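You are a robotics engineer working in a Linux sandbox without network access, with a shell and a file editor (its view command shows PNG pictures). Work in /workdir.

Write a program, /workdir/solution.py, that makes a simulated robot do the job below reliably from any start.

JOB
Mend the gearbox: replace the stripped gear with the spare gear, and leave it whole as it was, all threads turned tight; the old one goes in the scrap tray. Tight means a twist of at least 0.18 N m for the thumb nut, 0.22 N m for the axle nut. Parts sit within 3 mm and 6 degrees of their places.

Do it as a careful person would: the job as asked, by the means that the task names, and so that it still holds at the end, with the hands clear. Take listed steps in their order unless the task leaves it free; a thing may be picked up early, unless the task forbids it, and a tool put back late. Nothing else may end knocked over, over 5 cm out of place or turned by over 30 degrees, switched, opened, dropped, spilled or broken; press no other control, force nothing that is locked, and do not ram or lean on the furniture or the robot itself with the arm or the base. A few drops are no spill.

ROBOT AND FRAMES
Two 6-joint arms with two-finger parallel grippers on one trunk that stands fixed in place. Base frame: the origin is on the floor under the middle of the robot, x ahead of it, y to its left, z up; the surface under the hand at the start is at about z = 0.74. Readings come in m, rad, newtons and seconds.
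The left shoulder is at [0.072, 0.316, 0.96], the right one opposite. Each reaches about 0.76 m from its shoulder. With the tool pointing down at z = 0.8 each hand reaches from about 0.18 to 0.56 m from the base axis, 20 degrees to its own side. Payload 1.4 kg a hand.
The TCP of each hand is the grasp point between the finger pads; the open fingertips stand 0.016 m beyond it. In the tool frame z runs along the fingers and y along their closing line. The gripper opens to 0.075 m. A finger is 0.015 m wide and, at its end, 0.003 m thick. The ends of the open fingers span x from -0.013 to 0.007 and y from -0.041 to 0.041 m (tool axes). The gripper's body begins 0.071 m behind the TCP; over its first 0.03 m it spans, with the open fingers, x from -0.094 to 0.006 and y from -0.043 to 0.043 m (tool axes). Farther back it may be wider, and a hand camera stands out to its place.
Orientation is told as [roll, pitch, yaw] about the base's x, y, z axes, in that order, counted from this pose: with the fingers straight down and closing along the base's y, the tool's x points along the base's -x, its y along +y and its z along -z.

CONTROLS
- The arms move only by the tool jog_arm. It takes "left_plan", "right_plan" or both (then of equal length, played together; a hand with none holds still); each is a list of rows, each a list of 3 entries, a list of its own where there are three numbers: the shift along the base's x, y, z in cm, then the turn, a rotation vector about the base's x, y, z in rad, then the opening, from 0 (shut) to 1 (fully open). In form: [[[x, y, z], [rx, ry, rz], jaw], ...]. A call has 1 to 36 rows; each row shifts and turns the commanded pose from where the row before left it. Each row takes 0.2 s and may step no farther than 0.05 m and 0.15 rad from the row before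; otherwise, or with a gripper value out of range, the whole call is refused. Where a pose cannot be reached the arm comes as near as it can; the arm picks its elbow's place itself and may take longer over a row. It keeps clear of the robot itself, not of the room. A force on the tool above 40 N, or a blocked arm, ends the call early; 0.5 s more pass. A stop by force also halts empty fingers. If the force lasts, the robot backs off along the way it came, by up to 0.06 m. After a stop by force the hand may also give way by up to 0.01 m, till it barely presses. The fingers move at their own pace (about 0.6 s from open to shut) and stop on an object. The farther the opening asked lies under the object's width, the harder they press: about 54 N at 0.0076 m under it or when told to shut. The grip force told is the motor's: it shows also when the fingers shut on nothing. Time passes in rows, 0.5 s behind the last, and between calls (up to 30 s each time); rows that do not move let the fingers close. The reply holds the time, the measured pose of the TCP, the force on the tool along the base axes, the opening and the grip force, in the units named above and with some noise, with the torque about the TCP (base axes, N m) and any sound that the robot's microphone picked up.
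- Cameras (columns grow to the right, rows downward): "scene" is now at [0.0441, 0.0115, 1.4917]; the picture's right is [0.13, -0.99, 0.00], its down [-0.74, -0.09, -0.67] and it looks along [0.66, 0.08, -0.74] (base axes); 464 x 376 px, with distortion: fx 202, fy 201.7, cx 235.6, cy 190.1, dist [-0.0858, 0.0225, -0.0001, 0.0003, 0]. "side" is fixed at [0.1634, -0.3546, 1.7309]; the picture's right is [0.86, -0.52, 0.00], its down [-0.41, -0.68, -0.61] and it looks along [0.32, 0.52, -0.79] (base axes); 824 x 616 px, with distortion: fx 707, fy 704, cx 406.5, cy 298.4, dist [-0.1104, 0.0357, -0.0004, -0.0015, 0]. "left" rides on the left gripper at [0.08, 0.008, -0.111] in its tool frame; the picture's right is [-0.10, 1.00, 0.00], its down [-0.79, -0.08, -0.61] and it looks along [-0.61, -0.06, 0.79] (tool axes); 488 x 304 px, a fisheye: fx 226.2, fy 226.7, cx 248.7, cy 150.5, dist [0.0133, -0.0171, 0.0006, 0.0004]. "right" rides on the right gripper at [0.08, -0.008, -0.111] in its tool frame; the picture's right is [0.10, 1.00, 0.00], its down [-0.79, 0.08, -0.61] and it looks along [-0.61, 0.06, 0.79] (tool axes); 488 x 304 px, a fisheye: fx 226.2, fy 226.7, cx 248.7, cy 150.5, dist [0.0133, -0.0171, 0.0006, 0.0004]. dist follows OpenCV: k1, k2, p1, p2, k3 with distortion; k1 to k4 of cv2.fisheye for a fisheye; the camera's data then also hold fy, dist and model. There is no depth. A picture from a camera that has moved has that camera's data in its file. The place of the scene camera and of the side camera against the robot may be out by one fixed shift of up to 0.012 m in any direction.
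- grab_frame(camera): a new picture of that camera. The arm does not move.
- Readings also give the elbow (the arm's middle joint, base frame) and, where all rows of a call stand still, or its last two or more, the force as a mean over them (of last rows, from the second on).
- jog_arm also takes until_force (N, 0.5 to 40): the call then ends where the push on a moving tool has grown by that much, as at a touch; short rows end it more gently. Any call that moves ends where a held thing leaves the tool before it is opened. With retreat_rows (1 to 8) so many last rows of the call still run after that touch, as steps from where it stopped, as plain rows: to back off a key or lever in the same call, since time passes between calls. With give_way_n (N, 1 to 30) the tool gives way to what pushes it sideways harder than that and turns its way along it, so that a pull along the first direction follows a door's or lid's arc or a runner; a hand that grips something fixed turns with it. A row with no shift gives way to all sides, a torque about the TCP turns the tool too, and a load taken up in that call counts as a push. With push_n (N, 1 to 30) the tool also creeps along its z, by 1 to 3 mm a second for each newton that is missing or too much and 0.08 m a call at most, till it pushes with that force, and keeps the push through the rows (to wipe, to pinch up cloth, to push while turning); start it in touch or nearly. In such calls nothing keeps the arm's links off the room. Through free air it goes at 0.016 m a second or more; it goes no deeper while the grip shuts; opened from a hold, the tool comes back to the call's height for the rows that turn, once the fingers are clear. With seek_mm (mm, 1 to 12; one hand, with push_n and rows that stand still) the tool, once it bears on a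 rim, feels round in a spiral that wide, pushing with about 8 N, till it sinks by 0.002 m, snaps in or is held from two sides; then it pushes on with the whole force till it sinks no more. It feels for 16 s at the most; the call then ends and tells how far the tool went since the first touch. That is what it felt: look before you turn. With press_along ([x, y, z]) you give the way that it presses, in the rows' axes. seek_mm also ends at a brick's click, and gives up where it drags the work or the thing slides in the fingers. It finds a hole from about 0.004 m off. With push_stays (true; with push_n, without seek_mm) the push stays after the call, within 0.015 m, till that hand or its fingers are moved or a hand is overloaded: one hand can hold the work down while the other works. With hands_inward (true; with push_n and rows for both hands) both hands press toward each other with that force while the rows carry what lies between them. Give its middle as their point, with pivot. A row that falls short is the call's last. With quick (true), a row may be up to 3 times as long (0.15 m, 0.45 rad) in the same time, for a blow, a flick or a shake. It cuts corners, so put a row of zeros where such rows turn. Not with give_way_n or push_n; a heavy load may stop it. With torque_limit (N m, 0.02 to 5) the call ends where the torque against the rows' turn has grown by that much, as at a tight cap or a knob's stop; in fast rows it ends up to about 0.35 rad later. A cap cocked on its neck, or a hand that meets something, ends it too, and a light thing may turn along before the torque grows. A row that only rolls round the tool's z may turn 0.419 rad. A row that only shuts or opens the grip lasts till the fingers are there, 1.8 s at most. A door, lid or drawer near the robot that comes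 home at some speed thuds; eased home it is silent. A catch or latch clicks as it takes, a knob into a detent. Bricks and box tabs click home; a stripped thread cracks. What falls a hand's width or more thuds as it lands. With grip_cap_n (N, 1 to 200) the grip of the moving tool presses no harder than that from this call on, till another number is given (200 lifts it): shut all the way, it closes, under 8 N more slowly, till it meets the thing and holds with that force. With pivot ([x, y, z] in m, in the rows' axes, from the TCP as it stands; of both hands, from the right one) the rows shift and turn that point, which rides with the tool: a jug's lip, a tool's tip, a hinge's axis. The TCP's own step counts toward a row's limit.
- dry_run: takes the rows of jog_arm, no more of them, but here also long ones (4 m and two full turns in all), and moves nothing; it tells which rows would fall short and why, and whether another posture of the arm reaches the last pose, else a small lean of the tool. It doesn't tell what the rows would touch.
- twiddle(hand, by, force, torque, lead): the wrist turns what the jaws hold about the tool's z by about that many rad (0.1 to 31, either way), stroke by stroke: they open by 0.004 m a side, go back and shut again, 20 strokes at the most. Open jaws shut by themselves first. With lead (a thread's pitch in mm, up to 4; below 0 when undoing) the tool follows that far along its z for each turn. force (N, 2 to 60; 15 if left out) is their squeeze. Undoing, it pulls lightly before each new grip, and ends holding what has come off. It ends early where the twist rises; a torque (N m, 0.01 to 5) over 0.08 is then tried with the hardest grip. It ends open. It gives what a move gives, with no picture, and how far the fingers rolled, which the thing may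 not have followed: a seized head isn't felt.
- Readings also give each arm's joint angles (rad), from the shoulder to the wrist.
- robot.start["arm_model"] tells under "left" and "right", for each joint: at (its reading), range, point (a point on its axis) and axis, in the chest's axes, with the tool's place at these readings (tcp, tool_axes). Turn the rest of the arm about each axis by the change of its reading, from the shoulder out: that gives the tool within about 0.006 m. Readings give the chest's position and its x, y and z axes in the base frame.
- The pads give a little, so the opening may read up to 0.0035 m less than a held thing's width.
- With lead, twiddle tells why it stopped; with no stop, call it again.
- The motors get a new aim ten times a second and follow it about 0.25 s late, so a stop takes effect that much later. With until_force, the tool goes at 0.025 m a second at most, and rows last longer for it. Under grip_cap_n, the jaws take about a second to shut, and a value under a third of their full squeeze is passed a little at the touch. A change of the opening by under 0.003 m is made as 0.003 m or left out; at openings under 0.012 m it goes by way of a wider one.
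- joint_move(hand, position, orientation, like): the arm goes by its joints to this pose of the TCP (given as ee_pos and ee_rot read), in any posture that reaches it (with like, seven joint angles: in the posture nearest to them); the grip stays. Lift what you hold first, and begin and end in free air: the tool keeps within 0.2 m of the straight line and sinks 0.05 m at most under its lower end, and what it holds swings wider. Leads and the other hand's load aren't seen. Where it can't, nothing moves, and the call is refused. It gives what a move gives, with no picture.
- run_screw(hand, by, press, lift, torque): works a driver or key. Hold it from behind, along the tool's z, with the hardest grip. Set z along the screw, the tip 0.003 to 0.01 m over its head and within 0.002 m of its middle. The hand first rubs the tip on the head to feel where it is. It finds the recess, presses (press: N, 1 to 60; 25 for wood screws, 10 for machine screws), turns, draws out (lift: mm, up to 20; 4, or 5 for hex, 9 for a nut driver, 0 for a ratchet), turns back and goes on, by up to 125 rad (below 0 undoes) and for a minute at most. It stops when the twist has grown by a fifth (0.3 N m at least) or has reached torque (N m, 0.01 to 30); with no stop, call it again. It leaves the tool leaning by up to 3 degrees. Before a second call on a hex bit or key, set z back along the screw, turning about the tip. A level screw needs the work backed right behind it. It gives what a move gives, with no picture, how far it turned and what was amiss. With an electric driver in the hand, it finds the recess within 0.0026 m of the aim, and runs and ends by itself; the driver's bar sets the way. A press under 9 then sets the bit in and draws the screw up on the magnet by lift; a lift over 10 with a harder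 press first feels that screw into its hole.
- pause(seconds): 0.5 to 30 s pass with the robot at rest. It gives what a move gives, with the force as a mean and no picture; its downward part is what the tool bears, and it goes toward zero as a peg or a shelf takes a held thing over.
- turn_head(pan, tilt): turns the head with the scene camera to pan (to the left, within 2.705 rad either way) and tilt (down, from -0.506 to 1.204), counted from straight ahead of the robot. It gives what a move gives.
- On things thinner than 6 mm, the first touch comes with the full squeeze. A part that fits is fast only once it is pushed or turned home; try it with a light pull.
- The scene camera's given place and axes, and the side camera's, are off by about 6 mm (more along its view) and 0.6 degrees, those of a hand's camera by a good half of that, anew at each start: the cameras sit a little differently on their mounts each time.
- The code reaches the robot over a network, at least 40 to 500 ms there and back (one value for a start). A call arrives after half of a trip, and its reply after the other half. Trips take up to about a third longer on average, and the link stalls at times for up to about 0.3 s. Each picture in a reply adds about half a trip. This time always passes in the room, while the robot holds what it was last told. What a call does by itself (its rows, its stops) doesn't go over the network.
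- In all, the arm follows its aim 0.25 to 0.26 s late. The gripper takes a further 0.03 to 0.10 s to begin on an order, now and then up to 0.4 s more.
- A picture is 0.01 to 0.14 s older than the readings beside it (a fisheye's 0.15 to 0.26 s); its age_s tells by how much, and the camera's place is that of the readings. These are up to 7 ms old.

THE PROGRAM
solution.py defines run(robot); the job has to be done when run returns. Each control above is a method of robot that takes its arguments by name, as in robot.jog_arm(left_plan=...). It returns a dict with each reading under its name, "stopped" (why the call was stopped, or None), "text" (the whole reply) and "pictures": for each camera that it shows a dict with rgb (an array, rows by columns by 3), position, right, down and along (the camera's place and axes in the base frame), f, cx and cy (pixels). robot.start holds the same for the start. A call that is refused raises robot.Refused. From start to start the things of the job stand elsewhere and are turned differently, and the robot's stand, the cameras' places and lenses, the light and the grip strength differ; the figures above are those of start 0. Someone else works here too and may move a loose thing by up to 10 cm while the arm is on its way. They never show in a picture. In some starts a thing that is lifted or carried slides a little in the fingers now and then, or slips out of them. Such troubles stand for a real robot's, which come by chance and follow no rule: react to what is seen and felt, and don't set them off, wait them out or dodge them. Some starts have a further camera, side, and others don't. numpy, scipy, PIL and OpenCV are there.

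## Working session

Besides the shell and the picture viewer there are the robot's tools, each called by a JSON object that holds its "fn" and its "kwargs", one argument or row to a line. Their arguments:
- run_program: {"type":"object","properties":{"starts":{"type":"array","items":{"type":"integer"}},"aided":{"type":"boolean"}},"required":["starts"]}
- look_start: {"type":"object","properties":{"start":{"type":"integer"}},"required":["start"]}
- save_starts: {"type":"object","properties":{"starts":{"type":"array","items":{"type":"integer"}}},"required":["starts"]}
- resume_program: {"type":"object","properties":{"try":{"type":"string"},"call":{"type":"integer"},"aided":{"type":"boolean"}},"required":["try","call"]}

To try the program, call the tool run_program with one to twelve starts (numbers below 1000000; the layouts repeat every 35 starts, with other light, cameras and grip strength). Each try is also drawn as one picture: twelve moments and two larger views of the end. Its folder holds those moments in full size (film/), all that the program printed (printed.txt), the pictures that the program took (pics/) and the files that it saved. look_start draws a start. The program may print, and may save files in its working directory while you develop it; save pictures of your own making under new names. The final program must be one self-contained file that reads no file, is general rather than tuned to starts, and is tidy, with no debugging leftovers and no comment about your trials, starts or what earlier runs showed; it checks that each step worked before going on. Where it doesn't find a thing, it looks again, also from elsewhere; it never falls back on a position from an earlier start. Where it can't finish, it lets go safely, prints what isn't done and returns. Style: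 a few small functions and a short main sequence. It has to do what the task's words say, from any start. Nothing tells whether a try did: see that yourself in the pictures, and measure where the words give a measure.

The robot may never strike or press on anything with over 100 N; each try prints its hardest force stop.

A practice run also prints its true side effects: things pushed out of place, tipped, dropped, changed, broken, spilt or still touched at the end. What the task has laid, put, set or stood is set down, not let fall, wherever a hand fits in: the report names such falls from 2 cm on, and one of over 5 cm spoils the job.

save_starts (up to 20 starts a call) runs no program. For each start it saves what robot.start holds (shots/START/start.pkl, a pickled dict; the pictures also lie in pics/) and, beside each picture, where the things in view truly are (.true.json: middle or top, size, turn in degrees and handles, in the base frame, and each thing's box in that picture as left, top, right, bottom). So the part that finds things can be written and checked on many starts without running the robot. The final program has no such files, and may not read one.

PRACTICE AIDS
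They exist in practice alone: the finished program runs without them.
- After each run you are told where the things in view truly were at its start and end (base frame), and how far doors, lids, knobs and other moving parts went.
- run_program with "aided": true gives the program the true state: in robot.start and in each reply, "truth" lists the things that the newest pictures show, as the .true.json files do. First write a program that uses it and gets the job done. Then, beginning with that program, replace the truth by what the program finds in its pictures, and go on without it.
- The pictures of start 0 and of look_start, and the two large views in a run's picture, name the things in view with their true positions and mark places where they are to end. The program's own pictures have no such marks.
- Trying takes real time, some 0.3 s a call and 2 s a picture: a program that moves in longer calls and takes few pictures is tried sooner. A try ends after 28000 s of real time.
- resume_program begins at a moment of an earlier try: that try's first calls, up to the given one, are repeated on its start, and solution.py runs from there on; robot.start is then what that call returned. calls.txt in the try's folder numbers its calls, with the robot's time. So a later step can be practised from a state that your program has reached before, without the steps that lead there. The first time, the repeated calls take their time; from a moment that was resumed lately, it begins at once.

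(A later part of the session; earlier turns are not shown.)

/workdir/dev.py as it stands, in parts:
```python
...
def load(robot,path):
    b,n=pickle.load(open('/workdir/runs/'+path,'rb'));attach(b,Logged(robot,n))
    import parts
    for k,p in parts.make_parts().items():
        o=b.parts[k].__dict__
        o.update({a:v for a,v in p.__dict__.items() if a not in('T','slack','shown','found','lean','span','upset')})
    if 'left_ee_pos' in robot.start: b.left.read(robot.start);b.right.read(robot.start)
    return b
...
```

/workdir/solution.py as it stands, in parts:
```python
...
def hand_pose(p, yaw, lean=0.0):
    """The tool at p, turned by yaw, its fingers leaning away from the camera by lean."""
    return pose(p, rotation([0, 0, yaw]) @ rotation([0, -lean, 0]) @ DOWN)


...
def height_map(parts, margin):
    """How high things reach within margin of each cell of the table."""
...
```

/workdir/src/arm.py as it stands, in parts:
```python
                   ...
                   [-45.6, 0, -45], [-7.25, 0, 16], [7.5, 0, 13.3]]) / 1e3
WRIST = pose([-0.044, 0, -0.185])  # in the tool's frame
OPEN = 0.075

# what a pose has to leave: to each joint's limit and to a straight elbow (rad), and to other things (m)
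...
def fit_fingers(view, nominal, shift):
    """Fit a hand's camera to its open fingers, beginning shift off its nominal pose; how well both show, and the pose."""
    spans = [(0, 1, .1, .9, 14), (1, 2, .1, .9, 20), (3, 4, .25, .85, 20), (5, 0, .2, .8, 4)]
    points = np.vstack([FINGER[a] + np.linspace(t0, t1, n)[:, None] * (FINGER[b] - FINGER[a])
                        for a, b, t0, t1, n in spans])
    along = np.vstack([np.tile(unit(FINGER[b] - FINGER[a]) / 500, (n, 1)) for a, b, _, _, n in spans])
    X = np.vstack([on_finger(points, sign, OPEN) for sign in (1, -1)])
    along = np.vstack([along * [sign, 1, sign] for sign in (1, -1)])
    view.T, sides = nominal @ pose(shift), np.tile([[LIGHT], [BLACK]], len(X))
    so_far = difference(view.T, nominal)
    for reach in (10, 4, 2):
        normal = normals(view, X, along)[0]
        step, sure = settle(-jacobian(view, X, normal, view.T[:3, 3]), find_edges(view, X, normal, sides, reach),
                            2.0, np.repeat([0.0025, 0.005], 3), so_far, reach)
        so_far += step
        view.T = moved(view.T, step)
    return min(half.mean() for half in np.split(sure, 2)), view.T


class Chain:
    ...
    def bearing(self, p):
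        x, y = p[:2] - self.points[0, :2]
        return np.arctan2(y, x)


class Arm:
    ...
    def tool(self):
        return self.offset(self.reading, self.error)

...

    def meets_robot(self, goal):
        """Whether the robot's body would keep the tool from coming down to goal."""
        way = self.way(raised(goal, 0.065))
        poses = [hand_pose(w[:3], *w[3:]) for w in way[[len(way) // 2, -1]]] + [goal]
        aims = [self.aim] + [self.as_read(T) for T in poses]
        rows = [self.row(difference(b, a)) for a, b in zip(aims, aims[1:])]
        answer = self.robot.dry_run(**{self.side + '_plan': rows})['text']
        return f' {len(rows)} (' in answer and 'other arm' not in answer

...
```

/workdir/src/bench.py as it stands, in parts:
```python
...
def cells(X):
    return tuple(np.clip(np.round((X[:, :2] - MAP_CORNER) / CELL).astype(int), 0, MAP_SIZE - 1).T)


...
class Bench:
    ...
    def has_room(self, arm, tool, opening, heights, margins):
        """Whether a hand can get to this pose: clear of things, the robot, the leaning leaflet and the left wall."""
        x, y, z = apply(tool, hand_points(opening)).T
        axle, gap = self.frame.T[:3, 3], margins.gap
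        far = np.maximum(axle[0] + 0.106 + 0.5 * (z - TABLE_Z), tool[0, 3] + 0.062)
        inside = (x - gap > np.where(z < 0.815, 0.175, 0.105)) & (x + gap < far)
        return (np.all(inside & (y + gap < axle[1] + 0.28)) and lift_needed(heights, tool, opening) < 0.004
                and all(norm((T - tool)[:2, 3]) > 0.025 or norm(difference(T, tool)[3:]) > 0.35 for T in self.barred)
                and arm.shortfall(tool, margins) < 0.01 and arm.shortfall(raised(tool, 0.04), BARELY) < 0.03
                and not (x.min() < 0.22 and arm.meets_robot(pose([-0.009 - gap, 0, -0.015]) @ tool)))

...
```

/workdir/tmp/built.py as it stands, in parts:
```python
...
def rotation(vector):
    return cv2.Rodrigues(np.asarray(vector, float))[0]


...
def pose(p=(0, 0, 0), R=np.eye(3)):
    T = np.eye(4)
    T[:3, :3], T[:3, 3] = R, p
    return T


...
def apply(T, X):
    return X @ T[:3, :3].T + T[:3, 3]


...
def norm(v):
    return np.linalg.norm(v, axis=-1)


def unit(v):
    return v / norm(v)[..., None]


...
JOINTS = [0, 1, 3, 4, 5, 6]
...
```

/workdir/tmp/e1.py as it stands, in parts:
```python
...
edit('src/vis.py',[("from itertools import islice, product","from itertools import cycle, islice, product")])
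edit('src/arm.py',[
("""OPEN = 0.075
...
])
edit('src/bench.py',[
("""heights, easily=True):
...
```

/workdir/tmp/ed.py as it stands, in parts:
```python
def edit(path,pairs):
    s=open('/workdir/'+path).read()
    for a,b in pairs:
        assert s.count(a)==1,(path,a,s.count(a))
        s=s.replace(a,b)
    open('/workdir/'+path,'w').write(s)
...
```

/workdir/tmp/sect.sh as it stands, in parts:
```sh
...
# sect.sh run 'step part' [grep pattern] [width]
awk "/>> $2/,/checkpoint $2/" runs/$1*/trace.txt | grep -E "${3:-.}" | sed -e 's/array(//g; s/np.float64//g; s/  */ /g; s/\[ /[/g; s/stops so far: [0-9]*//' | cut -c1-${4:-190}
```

```bash
cd /workdir && cat > tmp/tq.py <<'E'
import sys,pickle;sys.path.insert(0,'/workdir/src')
import numpy as np
from job import *
np.set_printoptions(precision=3,suppress=True)
log=pickle.load(open('runs/049_start213/log.pkl','rb'))
b,n=pickle.load(open('runs/049_start213/state_446.pkl','rb'))
c=b.left.chain
print(type(log),len(log),type(log[0]))
L=[pickle.loads(e) if isinstance(e,bytes) else e for e in log]
print(L[0][:2],L[-1][:2])
for e in L:
    if e[0] in (605,608,609):
        r=e[3];q=np.array(r['left_joint angles'])[JOINTS];print(e[0],e[1],q,r['left_elbow'],r['left_ee_pos'],r['text'][:600])
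        T=np.eye(4)
        for on_axis, axis, angle in zip(c.points,c.axes,q-c.zero):
            print('   ',apply(T,on_axis),T[:3,:3]@axis)
            R = rotation(axis * angle);T = T @ pose(on_axis - R @ on_axis, R)
E
python3 tmp/tq.py 2>&1 | cut -c1-400; ls runs/049_start213/film; grep -n "log" dev.py | cut -c1-200
```

```text
<class 'tuple'> 2 <class 'list'>
[b'\x80\x04\x95\x97\x0c\x00\x00\x00\x00\x00\x00(K\x01\x8c\njoint_move\x94}\x94(\x8c\x04hand\x94\x8c\x05right\x94\x8c\x08position\x94]\x94(G?\xd9\x8f\xc5\x04\x81o\x00G\xbf\xd2\xf9\xdb"\xd0\xe5`G?\xecE\xa1\xca\xc0\x83\x12e\x8c\x0borientation\x94]\x94(G?\x95f\xc6\xbc\xf1\r\xadG\xbf\x90\x9aO\xb0\x91\'@G?\x93\x9b}\xc9-\x84\xc7eu}\x94(\x8c\x07stopped\x94N\x8c\x04text\x94X\xda\x02\x00\x00time_s: 1.0\nlef
       [ 0.991, -0.136, -0.018,  0.25 ],
       [ 0.106,  0.843, -0.528,  1.061],
       [ 0.   ,  0.   ,  0.   ,  1.   ]]), 'tool': array([[-0.936, -0.005,  0.353,  0.402],
       [ 0.021,  0.997,  0.07 ,  0.246],
       [-0.352,  0.073, -0.933,  0.989],
       [ 0.   ,  0.   ,  0.   ,  1.   ]]), 'side': 'left', 'mount': array([[-0.098, -0.787, -0.609,  0.081],
       [ 0.995, -0.076, -0.061,  0.009],
       [ 0.001, -0.612,  0.791, -0.106],
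       [ 0.   ,  0.   ,  0.   ,  1.   ]]), 'width': 0.0751, 'poses': {'frame': array([[ 0.999, -0.052, -0.   ,  0.443],
       [ 0.052,  0.999, -0.   ,  0.387],
       [ 0.   ,  0.   ,  1.   ,  0.74 ],
       [ 0.   ,  0.   ,  0.   ,  1.   ]]), 'pinion': array([[ 0.951, -0.309, -0.   ,  0.447],
       [ 0.309,  0.951,  0.   ,  0.304],
       [ 0.   , -0.   ,  1.   ,  0.772],
       [ 0.   ,  0.   ,  0.   ,  1.   ]]), 'stripped gear': array([[ 0.052,  0.999,  0.   ,  0.445],
       [-0.999,  0.052, -0.   ,  0.344],
       [-0.   , -0.   ,  1.   ,  0.772],
       [ 0.   ,  0.   ,  0.   ,  1.   ]]), 'spare gear': None, 'output gear': array([[ 0.999, -0.052,  0.   ,  0.443],
       [ 0.052,  0.999,  0.   ,  0.387],
       [-0.   , -0.   ,  1.   ,  0.788],
       [ 0.   ,  0.   ,  0.   ,  1.   ]]), 'bridge': array([[ 0.999, -0.052,  0.   ,  0.445],
       [ 0.052,  0.999, -0.   ,  0.354],
       [-0.   ,  0.   ,  1.   ,  0.804],
       [ 0.   ,  0.   ,  0.   ,  1.   ]]), 'near thumb nut': array([[ 0.999, -0.052,  0.   ,  0.449],
       [ 0.052,  0.999, -0.   ,  0.274],
       [-0.   ,  0.   ,  1.   ,  0.814],
       [ 0.   ,  0.   ,  0.   ,  1.   ]]), 'far thumb nut': array([[ 0.999, -0.052,  0.   ,  0.441],
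       [ 0.052,  0.999, -0.   ,  0.435],
       [-0.   ,  0.   ,  1.   ,  0.814],
       [ 0.   ,  0.   ,  0.   ,  1.   ]]), 'wheel': array([[ 0.999, -0.052,  0.   ,  0.443],
       [ 0.052,  0.999,  0.   ,  0.387],
       [-0.   , -0.   ,  1.   ,  0.836],
       [ 0.   ,  0.   ,  0.   ,  1.   ]]), 'spacer': array([[ 0.999, -0.052,  0.   ,  0.443],
       [ 0.052,  0.999,  0.   ,  0.387],
       [-0.   , -0.   ,  1.   ,  0.873],
       [ 0.   ,  0.   ,  0.   ,  1.   ]]), 'axle nut': array([[ 0.966,  0.259, -0.   ,  0.443],
       [-0.259,  0.966,  0.   ,  0.387],
       [ 0.   ,  0.   ,  1.   ,  0.882],
       [ 0.   ,  0.   ,  0.   ,  1.   ]]), 'tray': None}, 'mounted': ['frame', 'pinion', 'stripped gear', 'output gear', 'bridge', 'near thumb nut', 'far thumb nut', 'wheel', 'spacer', 'axle nut'], 'held': None, 'found': {'frame': (np.float64(70.33972182766959), np.float64(0.8134471759173627)), 'pinion': (np.float64(9.11724472691882), np.float64(0.4447256009654206)), 'stripped gear': (np.float64(1
       [ 0.994, -0.08 , -0.075,  0.349],
       [ 0.006,  0.718, -0.696,  1.031],
       [ 0.   ,  0.   ,  0.   ,  1.   ]]), 'tool': array([[-0.99 ,  0.013,  0.141,  0.396],
       [ 0.012,  1.   , -0.009,  0.337],
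       [-0.141, -0.007, -0.99 ,  0.938],
       [ 0.   ,  0.   ,  0.   ,  1.   ]]), 'side': 'left', 'mount': array([[-0.098, -0.787, -0.609,  0.081],
       [ 0.995, -0.076, -0.061,  0.009],
       [ 0.001, -0.612,  0.791, -0.106],
       [ 0.   ,  0.   ,  0.   ,  1.   ]]), 'width': 0.0751, 'poses': {'frame': array([[ 0.999, -0.052, -0.   ,  0.443],
       [ 0.052,  0.999, -0.   ,  0.387],
       [ 0.   ,  0.   ,  1.   ,  0.74 ],
       [ 0.   ,  0.   ,  0.   ,  1.   ]]), 'pinion': array([[ 0.951, -0.309,  0.   ,  0.447],
       [ 0.309,  0.951, -0.   ,  0.304],
       [-0.   ,  0.   ,  1.   ,  0.772],
       [ 0.   ,  0.   ,  0.   ,  1.   ]]), 'stripped gear': array([[ 0.052,  0.999,  0.   ,  0.445],
       [-0.999,  0.052, -0.   ,  0.344],
       [-0.   , -0.   ,  1.   ,  0.772],
       [ 0.   ,  0.   ,  0.   ,  1.   ]]), 'spare gear': None, 'output gear': array([[ 0.999, -0.052,  0.   ,  0.443],
       [ 0.052,  0.999,  0.   ,  0.387],
       [-0.   , -0.   ,  1.   ,  0.788],
       [ 0.   ,  0.   ,  0.   ,  1.   ]]), 'bridge': array([[ 0.999, -0.052,  0.   ,  0.445],
       [ 0.052,  0.999, -0.   ,  0.354],
       [ 0.   ,  0.   ,  1.   ,  0.804],
       [ 0.   ,  0.   ,  0.   ,  1.   ]]), 'near thumb nut': array([[ 0.999, -0.052,  0.   ,  0.449],
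       [ 0.052,  0.999, -0.   ,  0.274],
       [-0.   ,  0.   ,  1.   ,  0.814],
       [ 0.   ,  0.   ,  0.   ,  1.   ]]), 'far thumb nut': array([[ 0.999, -0.052, -0.   ,  0.441],
       [ 0.052,  0.999, -0.   ,  0.435],
       [ 0.   ,  0.   ,  1.   ,  0.814],
       [ 0.   ,  0.   ,  0.   ,  1.   ]]), 'wheel': array([[ 0.999, -0.051,  0.   ,  0.443],
       [ 0.051,  0.999, -0.   ,  0.387],
       [-0.   ,  0.   ,  1.   ,  0.836],
       [ 0.   ,  0.   ,  0.   ,  1.   ]]), 'spacer': array([[ 0.999, -0.052,  0.   ,  0.443],
       [ 0.052,  0.999,  0.   ,  0.387],
       [-0.   , -0.   ,  1.   ,  0.873],
       [ 0.   ,  0.   ,  0.   ,  1.   ]]), 'axle nut': array([[ 0.981,  0.196, -0.   ,  0.443],
       [-0.196,  0.981,  0.   ,  0.387],
       [ 0.   , -0.   ,  1.   ,  0.882],
       [ 0.   ,  0.   ,  0.   ,  1.   ]]), 'tray': None}, 'mounted': ['frame', 'pinion', 'stripped gear', 'output gear', 'bridge', 'near thumb nut', 'far thumb nut', 'wheel', 'spacer', 'axle nut'], 'held': None, 'found': {'frame': (np.float64(91.68843106893448), np.float64(0.7602665657269889)), 'pinion': (np.float64(9.488925175548388), np.float64(0.3906852347365368)), 'stripped gear': (np.float64(
00_0s.png
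01_191s.png
02_775s.png
03_1265s.png
04_1337s.png
05_1364s.png
06_1411s.png
07_1507s.png
08_2017s.png
09_2359s.png
10_2753s.png
11_3194s.png
1:"""development helpers: logging, checkpoints"""
8:    def __init__(s,robot,n=0): s.r=robot;s.start=robot.start;s.Refused=robot.Refused;s.log=[];s.n=n;s.views=[];s.truth=None;s.last=None
12:            r=getattr(s.r,name)(**k);s.n+=1;s.log.append(pickle.dumps((s.n,name,k,{a:b for a,b in r.items() if a!='pictures'})))
39:def dump(b): pickle.dump((b.robot.log,b.robot.views),open('log.pkl','wb'))
```

```bash
cd /workdir && sed -i "s/^log=pickle.load(open('runs\/049_start213\/log.pkl','rb'))/log=pickle.load(open('runs\/049_start213\/log.pkl','rb'))[0]/; /^print(type/d; /^print(L\[0\]/d" tmp/tq.py && python3 tmp/tq.py 2>&1 | grep -v "^right\|^chest\|^head" | cut -c1-200 | head -60
```

```text
605 jog_arm [-0.288  0.66   1.861  1.23   1.443  0.072] [0.234, 0.352, 1.1691] [0.2593, 0.3335, 0.8339] time_s: 1459.8
left_ee_pos: [0.2593, 0.3335, 0.8339]
left_ee_rot: [-0.078, 0.616, 0.375]
left_wrist_force: [0.9, -0.8, 1.4]
left_mean force: [0.48, 0.11, 1.14]
left_torque: [-0.02, 0.05, 0.04]
left_width: 0.043
left_gripper_force: 0.1
left_joint angles: [-0.288, 0.66, 0.0, 1.861, 1.23, 1.443, 0.072]
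left_elbow: [0.234, 0.352, 1.1691]
    [0.06  0.3   0.919] [ 0.  0. -1.]
    [0.079 0.306 0.96 ] [-0.284  0.959  0.   ]
    [0.234 0.351 1.168] [-0.284  0.959 -0.   ]
    [0.418 0.406 1.004] [-0.284  0.959  0.   ]
    [0.408 0.403 0.921] [ 0.786  0.233 -0.572]
    [0.359 0.384 0.915] [0.508 0.283 0.813]
608 jog_arm [-0.288  0.66   1.862  1.225  1.45   0.105] [0.2348, 0.352, 1.1691] [0.2599, 0.3335, 0.8325] time_s: 1465.5
left_ee_pos: [0.2599, 0.3335, 0.8325]
left_ee_rot: [-0.047, 0.614, 0.413]
left_wrist_force: [0.1, -0.5, 1.2]
left_torque: [0.0, 0.08, -0.01]
left_width: 0.043
left_gripper_force: 0.0
left_joint angles: [-0.288, 0.66, 0.0, 1.862, 1.225, 1.45, 0.105]
left_elbow: [0.2348, 0.352, 1.1691]
l
    [0.06  0.3   0.919] [ 0.  0. -1.]
    [0.079 0.306 0.96 ] [-0.284  0.959  0.   ]
    [0.234 0.351 1.168] [-0.284  0.959 -0.   ]
    [0.418 0.406 1.004] [-0.284  0.959 -0.   ]
    [0.408 0.403 0.921] [ 0.788  0.234 -0.569]
    [0.359 0.384 0.914] [0.507 0.276 0.816]
609 joint_move [-0.286  0.658  1.862  1.225  1.45   0.105] [0.2342, 0.3511, 1.1689] [0.2599, 0.3331, 0.833] time_s: 1466.5
left_ee_pos: [0.2599, 0.3331, 0.833]
left_ee_rot: [-0.049, 0.614, 0.413]
left_wrist_force: [0.1, -0.1, -0.7]
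left_torque: [-0.03, -0.02, 0.01]
left_width: 0.043
left_gripper_force: 0.0
left_joint angles: [-0.286, 0.658, 0.0, 1.862, 1.225, 1.45, 0.105]
left_elbow: [0.2342, 0.3511, 1.1689]
    [0.06  0.3   0.919] [ 0.  0. -1.]
    [0.079 0.306 0.96 ] [-0.282  0.959  0.   ]
    [0.234 0.351 1.169] [-0.282  0.959  0.   ]
    [0.418 0.405 1.005] [-0.282  0.959  0.   ]
    [0.409 0.402 0.921] [ 0.79   0.232 -0.567]
    [0.36  0.384 0.915] [0.506 0.275 0.817]
```

View /workdir/runs/049_start213/film/07_1507s.png

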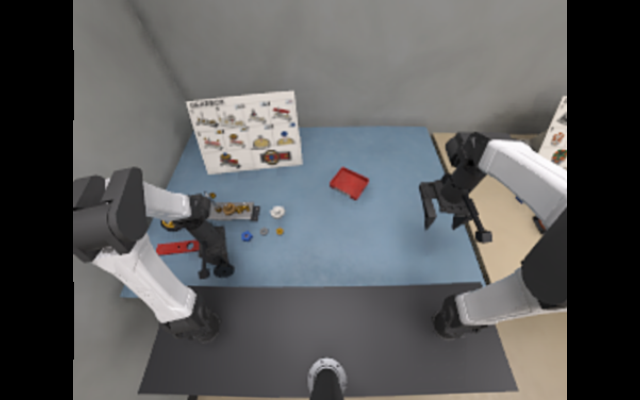

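```bash
cd /workdir && cat tmp/tplan.py | head -60; cat tmp/ed.py; cat tmp/fake.py | head -60
```

```text
import sys;sys.path.insert(0,'/workdir/src')
from job import *
import pickle,json,glob,time
class Rb:
    n=0
    def dry_run(s,**k): Rb.n+=1;return {'text':'every row is in reach'}
def things(s):
    T={}
    for f in glob.glob(f'/workdir/shots/{s}/pics/*.true.json'):
        for t in json.load(open(f))['things']:
            T.setdefault(t['name'],t)
    return T
def setup(s):
    r=Rb();r.start=pickle.load(open(f'/workdir/shots/{s}/start.pkl','rb'));b=Bench(r);P=b.parts;T=things(s)
    c=lambda t:t.get('centre',t.get('top'))
    b.frame.T=upright([*c(T['drive wheel'])[:2],.74])
    for p in P.values(): p.T=b.seat(p)
    if 'spare gear' in T: P['spare gear'].T=upright([*c(T['spare gear'])[:2],.74])
    else: P['spare gear'].T=None
    P['tray'].T=upright([*c(T['scrap tray'])[:2],.74],np.radians(T['scrap tray']['yaw']))
    for n in ORDER+['stripped gear']: plan_hold(b,P[n])
    return b
D=lambda a:int(round(np.degrees(a)))
def pic(b,s):
    im=height_map(b.standing(),0.002);im=np.clip((im-.74)*2500+50*(im>.741),0,255).astype(np.uint8)[80:380,170:700][::-1,::-1].copy();cv2.putText(im,str(s),(5,20),0,.7,255,2);return np.pad(im,1,constant_values=128)
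def put(b,p,arm,tool,na,nl):
    near=b.reserved.pop(p,p).T[:3,3];T=free_spot(b,p,inv(tool)@p.T,arm,near,na,nl);p.upset=not is_upright(T);p.T=T if p.upset else upright([*T[:2,3],.74],yaw_of(T))
if __name__=='__main__':
  ims=[]
  for s in (list(map(int,sys.argv[1:])) or range(35)):
    t0=time.time();out=[];Rb.n=0;b=setup(s);P=b.parts
    try:
        for n in('wheel','bridge','output gear'): reserve_spot(b,P[n])
        for n in ORDER[:0:-1]:
            p=P[n];out.append('%d:%d..%d'%tuple(map(D,(p.lean,*p.span))) if p.pitch else str(D(p.lean)))
            put(b,p,b.left,grasp_pose(p,p.T[:3,3],p.span[1],p.lean),b.left,p.lean)
        p=P['stripped gear'];out.append(str(D(p.lean)))
        arm,yaw,lean,off=way_into_tray(b,p,P['tray']);out.append(f'tray {arm.side} {D(yaw)} lean {D(lean)} short {norm(off[:2])*1e3:.0f}')
        if arm is not b.left or abs(lean-p.lean)>.2: put(b,p,b.left,grasp_pose(p,p.T[:3,3],p.span[1],p.lean),arm,lean);out.append(str(p.T[:2,3].round(2)))
        ims.append(pic(b,s));p.T=raised(P['tray'].T,.004)
        for n in ORDER:
            p=P[n]
            if p.T is None: out.append('no spare');continue
            g=choose_grasp(b,p,b.left,p.lean)
            if g is None: out.append(n+' NO GRASP');continue
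            if not g.as_wished:
                out.append(f'{n} relay {g.arm.side} {D(yaw_of(g.tool))} lean {D(lean_of(g.tool))} w{g.width*1e3:.0f}');put(b,p,g.arm,g.tool,b.left,p.lean);out.append(str(p.T[:2,3].round(2)))
            p.T=b.seat(p)
    except Failed as e:
        out.append('FAILED '+str(e));ims.append(pic(b,s))
    print(s,b.frame.T[:2,3],'%.0fs dry%d'%(time.time()-t0,Rb.n),*out,flush=True)
  while len(ims)%5: ims.append(ims[0]*0)
  cv2.imwrite('/workdir/tmp/a.png',cv2.resize(np.vstack([np.hstack(ims[i:i+5]) for i in range(0,len(ims),5)]),None,fx=.55,fy=.55,interpolation=cv2.INTER_AREA))
def edit(path,pairs):
    s=open('/workdir/'+path).read()
    for a,b in pairs:
        assert s.count(a)==1,(path,a,s.count(a))
        s=s.replace(a,b)
    open('/workdir/'+path,'w').write(s)
def between(path,start,end,new):
    """replace from the line beginning with start up to (not including) the one beginning with end"""
    s=open('/workdir/'+path).read();i=s.index('\n'+start)+1;j=s.index('\n'+end,i)+1 if end else len(s)
    open('/workdir/'+path,'w').write(s[:i]+new+s[j:])
"""a bench rebuilt from a recorded view"""
import sys,pickle,glob;sys.path.insert(0,'/workdir/src');sys.path.insert(0,'/workdir')
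from job import *
np.set_printoptions(precision=1,suppress=True,linewidth=220)
START=pickle.load(open('/workdir/shots/0/start.pkl','rb'))
class Fake:
    start=START
    def grab_frame(s,camera): return {'pictures':{camera:s.pic}}
def load(run):
    log,views=pickle.load(open(glob.glob(f'/workdir/runs/{run}*/log.pkl')[0],'rb'))
    return {e[0]:e for e in map(pickle.loads,log)},views
def bench_at(log,r,parked=True):
    rob=Fake();rob.pic=dict(r['pic'],rgb=cv2.imdecode(r['pic']['rgb'],1)[...,::-1]);b=Bench(rob)
    last=[log[k][3] for k in sorted(log) if k<r['n'] and 'left_ee_pos' in log[k][3]][-1]
    for a in(b.left,b.right): a.read(last)
    arm=getattr(b,r['side']);arm.mount=r['mount'];arm.correct(r['tool'])
    for k,T in r['poses'].items(): b.parts[k].T=T
    b.mounted=[b.parts[k] for k in r['mounted']]
    if r['held']:
        b.held,b.holder=b.parts[r['held']],arm;b.in_hand=inv(arm.tool)@b.held.T
    if parked: b.parked=[p for p in b.standing() if p not in b.mounted and p.name not in('tray','spare gear','stripped gear') and abs(p.T[2,3]-.74)<.001]
    return b,arm
```

```bash
cd /workdir && cat runs/049_start204/printed.txt | cut -c1-200; tail -60 runs/049_start204/trace.txt | sed -e 's/array(//g; s/np.float64//g; s/  */ /g; s/\[ /[/g; s/stops so far: [0-9]*//' | cut -c1-200 | head -40
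```

```text
Trouble (mine): DROP bridge at [-145.7  109.7   39.1] w 0
Trouble: the bridge left the fingers.
Trouble (mine): DROP spare gear at [  95.9 -189.1   43.7] w 0
Trouble: the spare gear left the fingers.
Trouble (mine): DROP far thumb nut at [-174.7   80.3   44.3] w 0
Trouble: the far thumb nut left the fingers.
Trouble (mine): DROP near thumb nut at [ -50.6 -112.    98.4] w 0
Trouble: the near thumb nut left the fingers.
Trouble (mine): DROP wheel at [-27.2 170.4  30. ] w 0
Trouble: the wheel left the fingers.
Trouble (mine): DROP spacer at [ -1.1  -2.5 171.9] w 0
Trouble: the spacer left the fingers.
Trouble: the spacer is nowhere to be had.
Trouble: the spacer is nowhere to be had.
Trouble: the spacer is nowhere to be had.
Trouble: the spacer is nowhere to be had.
Trouble: the spacer is nowhere to be had.
For now, the spacer is nowhere to be had.
For now, the spacer is nowhere to be had.
Trouble: something is in the way of the fingers.
Trouble: something is in the way of the fingers.
Trouble: something is in the way of the fingers.
Trouble: something is in the way of the fingers.
Trouble: something is in the way of the fingers.
Trouble: something is in the way of the fingers.
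Not done: the spacer is not in its place.
Not done: the axle nut is not in its place.
>> put_aside wheel
2132 t4724 move l tcp [-3.1 -1.7 164.9] yaw -89 miss [-2.4 -0.4 -3.6] F [-4.9 1.6 -0.9] w 56.0 
2133 t4725 move l tcp [0.4 -0.1 170.4] yaw -89 miss [0.4 -0.1 1.8] F [-4.5 0.5 -0.5] w 56.0 
2134 t4727 move l tcp [3.3 -2. 169.6] yaw -89 miss [3.3 -2. 7.6] F [3.9 -0.6 -0.1] w 56.0 
2136 t4728 fit l err [-13.4 -3.2 2. -1.2 -70.3 -16.1] box 0.7 
2137 t4731 move l tcp [0.3 0.3 145.8] yaw -89 miss [0.3 0.3 8.8] F [1.1 -1.3 5.9] w 56.0 
2138 t4733 move l tcp [0.1 -0.7 145.6] yaw -89 miss [0.1 -0.8 8.6] F [0.3 -1.5 6.7] w 56.0 
2139 t4735 move l tcp [0. -1.1 145.4] yaw -89 miss [0. -1.2 8.4] F [0.2 -0.5 7.3] w 56.0 
2140 t4737 move l tcp [-1.9 -0.7 160.8] yaw -89 miss [-1.9 0.4 -4.6] F [-4.1 1.3 -1.2] w 56.0 
Trouble: something is in the way of the fingers.
>> free_hands
>> put_aside wheel
2143 t4740 move l tcp [-3.3 -0.4 164.9] yaw -89 miss [-1.5 0.4 -3.6] F [1. -0.6 -1.2] w 56.0 
2144 t4742 move l tcp [-1.4 0.3 166. ] yaw -89 miss [-1.4 0.3 -2.5] F [-6. 1.4 -1. ] w 56.0 
2145 t4744 move l tcp [2. -1.5 165.7] yaw -89 miss [2. -1.5 3.7] F [0.9 -0.4 0.9] w 56.0 
2147 t4744 fit l err [-13.3 -2.9 1.7 -1.1 -70.2 -15.3] box 0.68 
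2148 t4748 move l tcp [1. -0.7 144.7] yaw -89 miss [1. -0.7 7.7] F [1.8 -0.3 8.7] w 56.0 
2149 t4750 move l tcp [0.9 -0.7 144.6] yaw -89 miss [0.9 -0.8 7.6] F [2. -0.7 8.1] w 56.0 
2150 t4751 move l tcp [0.7 -1.1 144.6] yaw -89 miss [0.7 -1.1 7.6] F [4.8 -1.1 9.4] w 56.0 
2151 t4753 move l tcp [-0.1 -0.9 161.8] yaw -89 miss [-0.8 0.1 -2.8] F [-3.5 0.8 -0.9] w 56.0 
Trouble: something is in the way of the fingers.
>> free_hands
>> put_aside wheel
2154 t4757 move l tcp [0.2 -0.5 166.9] yaw -89 miss [0.2 0.4 -1.6] F [-2.7 1.4 -0.9] w 56.0 
2155 t4758 move l tcp [0.5 0.6 167.1] yaw -89 miss [0.5 0.6 -1.4] F [3. -0.9 0.2] w 56.0 
2156 t4760 move l tcp [2.8 -0.1 165.9] yaw -89 miss [2.8 -0.1 3.9] F [4.7 -1.3 0.4] w 56.0 
2158 t4761 fit l err [-13.7 -3.1 1.8 -2.5 -71.1 -16.9] box 0.66 
2159 t4764 move l tcp [-0.7 -0.2 144.8] yaw -89 miss [-0.7 -0.2 7.8] F [3. -2. 10.] w 56.0 
2160 t4766 move l tcp [-0.7 -0.6 144.7] yaw -89 miss [-0.7 -0.6 7.7] F [2.3 -2.3 8.9] w 56.0 
2161 t4767 move l tcp [-0.8 -0.2 144.6] yaw -89 miss [-0.8 -0.2 7.6] F [3.5 -1.3 8.4] w 56.0 
2162 t4770 move l tcp [-3. -0.3 159.8] yaw -89 miss [-2.2 -0. -4.8] F [-2.4 -0.5 -1. ] w 56.0 
Trouble: something is in the way of the fingers.
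>> free_hands
>> put_aside wheel
2165 t4773 move l tcp [-4. 0.4 167. ] yaw -89 miss [-1.1 0.8 -1.5] F [-0.4 -0.5 -1.6] w 56.0 
2166 t4774 move l tcp [-1.8 2.1 168.6] yaw -89 miss [-1.8 2.1 0.1] F [-5.7 0.1 -0.8] w 56.0 
2167 t4776 move l tcp [1.6 -0.4 167.4] yaw -89 miss [1.6 -0.4 5.4] F [4.7 -1. 1.1] w 56.0 
2169 t4777 fit l err [-14.1 -1.6 2. -2.9 -72.6 -14. ] box 0.66 
2170 t4780 move l tcp [-0.9 0.8 145.1] yaw -89 miss [-0.9 0.8 8.1] F [-0.6 0.3 3.8] w 56.0 
2171 t4782 move l tcp [-1.1 1.3 144.7] yaw -89 miss [-1.1 1.3 7.7] F [-2.3 0.1 5.9] w 56.0 
```

```bash
cd /workdir/tmp && (python3 tplan.py 0 1 2 3 4 5 6 7 8 9 10 11 12 13 14 15 16 17 > plan_before_a.txt 2>&1 & python3 tplan.py 18 19 20 21 22 23 24 25 26 27 28 29 30 31 32 33 34 > plan_before_b.txt 2>&1; wait) ; cat plan_before_a.txt plan_before_b.txt | cut -c1-220 | head -8; grep -c FAILED plan_before_*.txt
python3 - <<'E'
from ed import *
edit('src/arm.py',[('''    """Fit a hand's camera to its open fingers, beginning shift off its nominal pose; how well both show, and the pose."""''',
'''    """Fit a hand's camera to its open fingers, from shift off its nominal pose; how well both show, and the pose."""'''),
('''WRIST = pose([-0.044, 0, -0.185])  # in the tool's frame
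''','''WRIST = pose([-0.044, 0, -0.185])  # in the tool's frame
MOTOR = np.array([[x, y, 36] for x in range(30, 91, 10) for y in range(-30, 31, 10)]) / 1e3  # its side, from the wrist
'''),
('''    def meets_robot(self, goal):''','''    def motor_points(self, tool):
        """Points under the wrist's motor, which stands out away from the shoulder however the hand is turned."""
        centre, down = (tool @ WRIST)[:3, 3], tool[:3, 2]
        out = unit(np.cross(down, rotation([0, 0, self.chain.bearing(centre)])[:, 1]))
        return centre + MOTOR @ [out, np.cross(down, out), down]

    def meets_robot(self, goal):''')])
edit('src/bench.py',[('''        axle, gap = self.frame.T[:3, 3], margins.gap
''','''        axle, gap, motor = self.frame.T[:3, 3], margins.gap, arm.motor_points(tool)
'''),
('''                and all(norm((T - tool)''','''                and np.all(motor[:, 2] > heights[cells(motor)] + 0.005)
                and all(norm((T - tool)''')])
E
(python3 tplan.py 0 1 2 3 4 5 6 7 8 9 10 11 12 13 14 15 16 17 > plan_after_a.txt 2>&1 & python3 tplan.py 18 19 20 21 22 23 24 25 26 27 28 29 30 31 32 33 34 > plan_after_b.txt 2>&1; wait)
diff <(cat plan_before_a.txt plan_before_b.txt | sed 's/ [0-9]*s dry/ dry/') <(cat plan_after_a.txt plan_after_b.txt| sed 's/ [0-9]*s dry/ dry/') | cut -c1-250 | head -20
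```

```text
0 [0.507 0.35 ] 4s dry3 10:-105..115 0 0 10:-100..100 10:40..115 0 0 0 tray right -88 lean 0 short 0 [0.42 0.08] spare gear relay left 15 lean 38 w27 [0.4  0.16]
1 [0.457 0.35 ] 2s dry0 10:-105..115 0 0 10:-100..100 10:40..115 0 0 0 tray right 2 lean 42 short 0 [0.46 0.08]
2 [0.457 0.35 ] 2s dry0 10:-105..115 0 0 10:-100..100 10:40..115 0 0 0 tray right 7 lean 42 short 0 [0.46 0.08] spare gear relay left 0 lean 38 w27 [0.54 0.16]
3 [0.457 0.4  ] 2s dry3 10:-95..115 0 0 10:-100..100 10:40..115 0 0 0 tray right 20 lean 42 short 0 [0.46 0.08]
4 [0.507 0.25 ] 3s dry9 10:-115..105 0 0 10:-100..90 10:40..110 0 0 0 tray right 1 lean 42 short 0 [0.48 0.04] spare gear relay left 0 lean 38 w27 [0.48 0.04]
5 [0.457 0.35 ] 2s dry4 10:-105..115 0 0 10:-100..100 10:40..115 0 0 0 tray right 20 lean 42 short 0 [0.36 0.08]
6 [0.457 0.25 ] 2s dry7 10:-115..105 0 0 10:-100..90 10:40..110 0 0 0 tray left -22 lean 30 short 0 [0.28 0.06]
7 [0.457 0.35 ] 2s dry0 10:-105..115 0 0 10:-100..100 10:40..115 0 0 0 tray left -33 lean 52 short 0 [0.54 0.16]
plan_before_a.txt:0
plan_before_b.txt:0
```

```bash
cd /workdir && cat > tmp/tq.py <<'E'
import sys,pickle;sys.path.insert(0,'/workdir/src')
from job import *
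np.set_printoptions(precision=3,suppress=True)
b,n=pickle.load(open('runs/049_start213/state_446.pkl','rb'))
h=height_map([b.frame],0.006)
for z,lean in((.835,-34),(.7706,-34),(.7706,-25),(.7706,-16),(.7725,-7)):
    tool=hand_pose([.2607,.3406,z],np.radians(21),np.radians(lean));m=b.left.motor_points(tool)
    print(z,lean,(m[:,2]-h[cells(m)]).min(),m[[3,-4]])
E
python3 tmp/tq.py; python3 build.py && python3 tmp/lint.py; mkdir -p attic/src_050 && cp src/*.py attic/src_050/ && cp solution.py attic/solution_050.py
```

```text
0.835 -34 0.011522626953327508 [[0.397 0.39  0.917]
 [0.445 0.403 0.884]]
0.7706 -34 -0.052877373046672504 [[0.397 0.39  0.853]
 [0.445 0.403 0.819]]
0.7706 -25 0.07907065234416821 [[0.383 0.384 0.874]
 [0.436 0.399 0.849]]
0.7706 -16 0.10753719774810755 [[0.366 0.378 0.893]
 [0.422 0.392 0.877]]
0.7725 -7 0.1636888186731511 [[0.347 0.37  0.911]
 [0.405 0.384 0.904]]
1926 lines
1926 lines
```

```bash
cd /workdir && sed -i 's/for x in range(30, 91, 10) for y in range(-30, 31, 10)\]) \/ 1e3  # its side, from the wrist/for x in range(30, 101, 10) for y in range(-30, 31, 10)]) \/ 1e3  # from the wrist/' src/arm.py && python3 tmp/tq.py | grep -v "^ " && cd tmp && (python3 tplan.py 0 1 2 3 4 5 6 7 8 9 10 11 12 13 14 15 16 17 > plan_after_a.txt 2>&1 & python3 tplan.py 18 19 20 21 22 23 24 25 26 27 28 29 30 31 32 33 34 > plan_after_b.txt 2>&1; wait)
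cd /workdir/tmp; diff <(cat plan_before_a.txt plan_before_b.txt | sed 's/ [0-9]*s dry/ dry/') <(cat plan_after_a.txt plan_after_b.txt| sed 's/ [0-9]*s dry/ dry/') | cut -c1-250 | head; cd /workdir; python3 build.py && python3 tmp/lint.py; cp src/*.py attic/src_050/ && cp solution.py attic/solution_050.py
```

```text
0.835 -34 -0.01420897220173667 [[0.397 0.39  0.917]
0.7706 -34 -0.07860897220173668 [[0.397 0.39  0.853]
0.7706 -25 0.05697647223108304 [[0.383 0.384 0.874]
0.7706 -16 0.10449485266418934 [[0.366 0.378 0.893]
0.7725 -7 0.13418689632707792 [[0.347 0.37  0.911]
1926 lines
1926 lines
```

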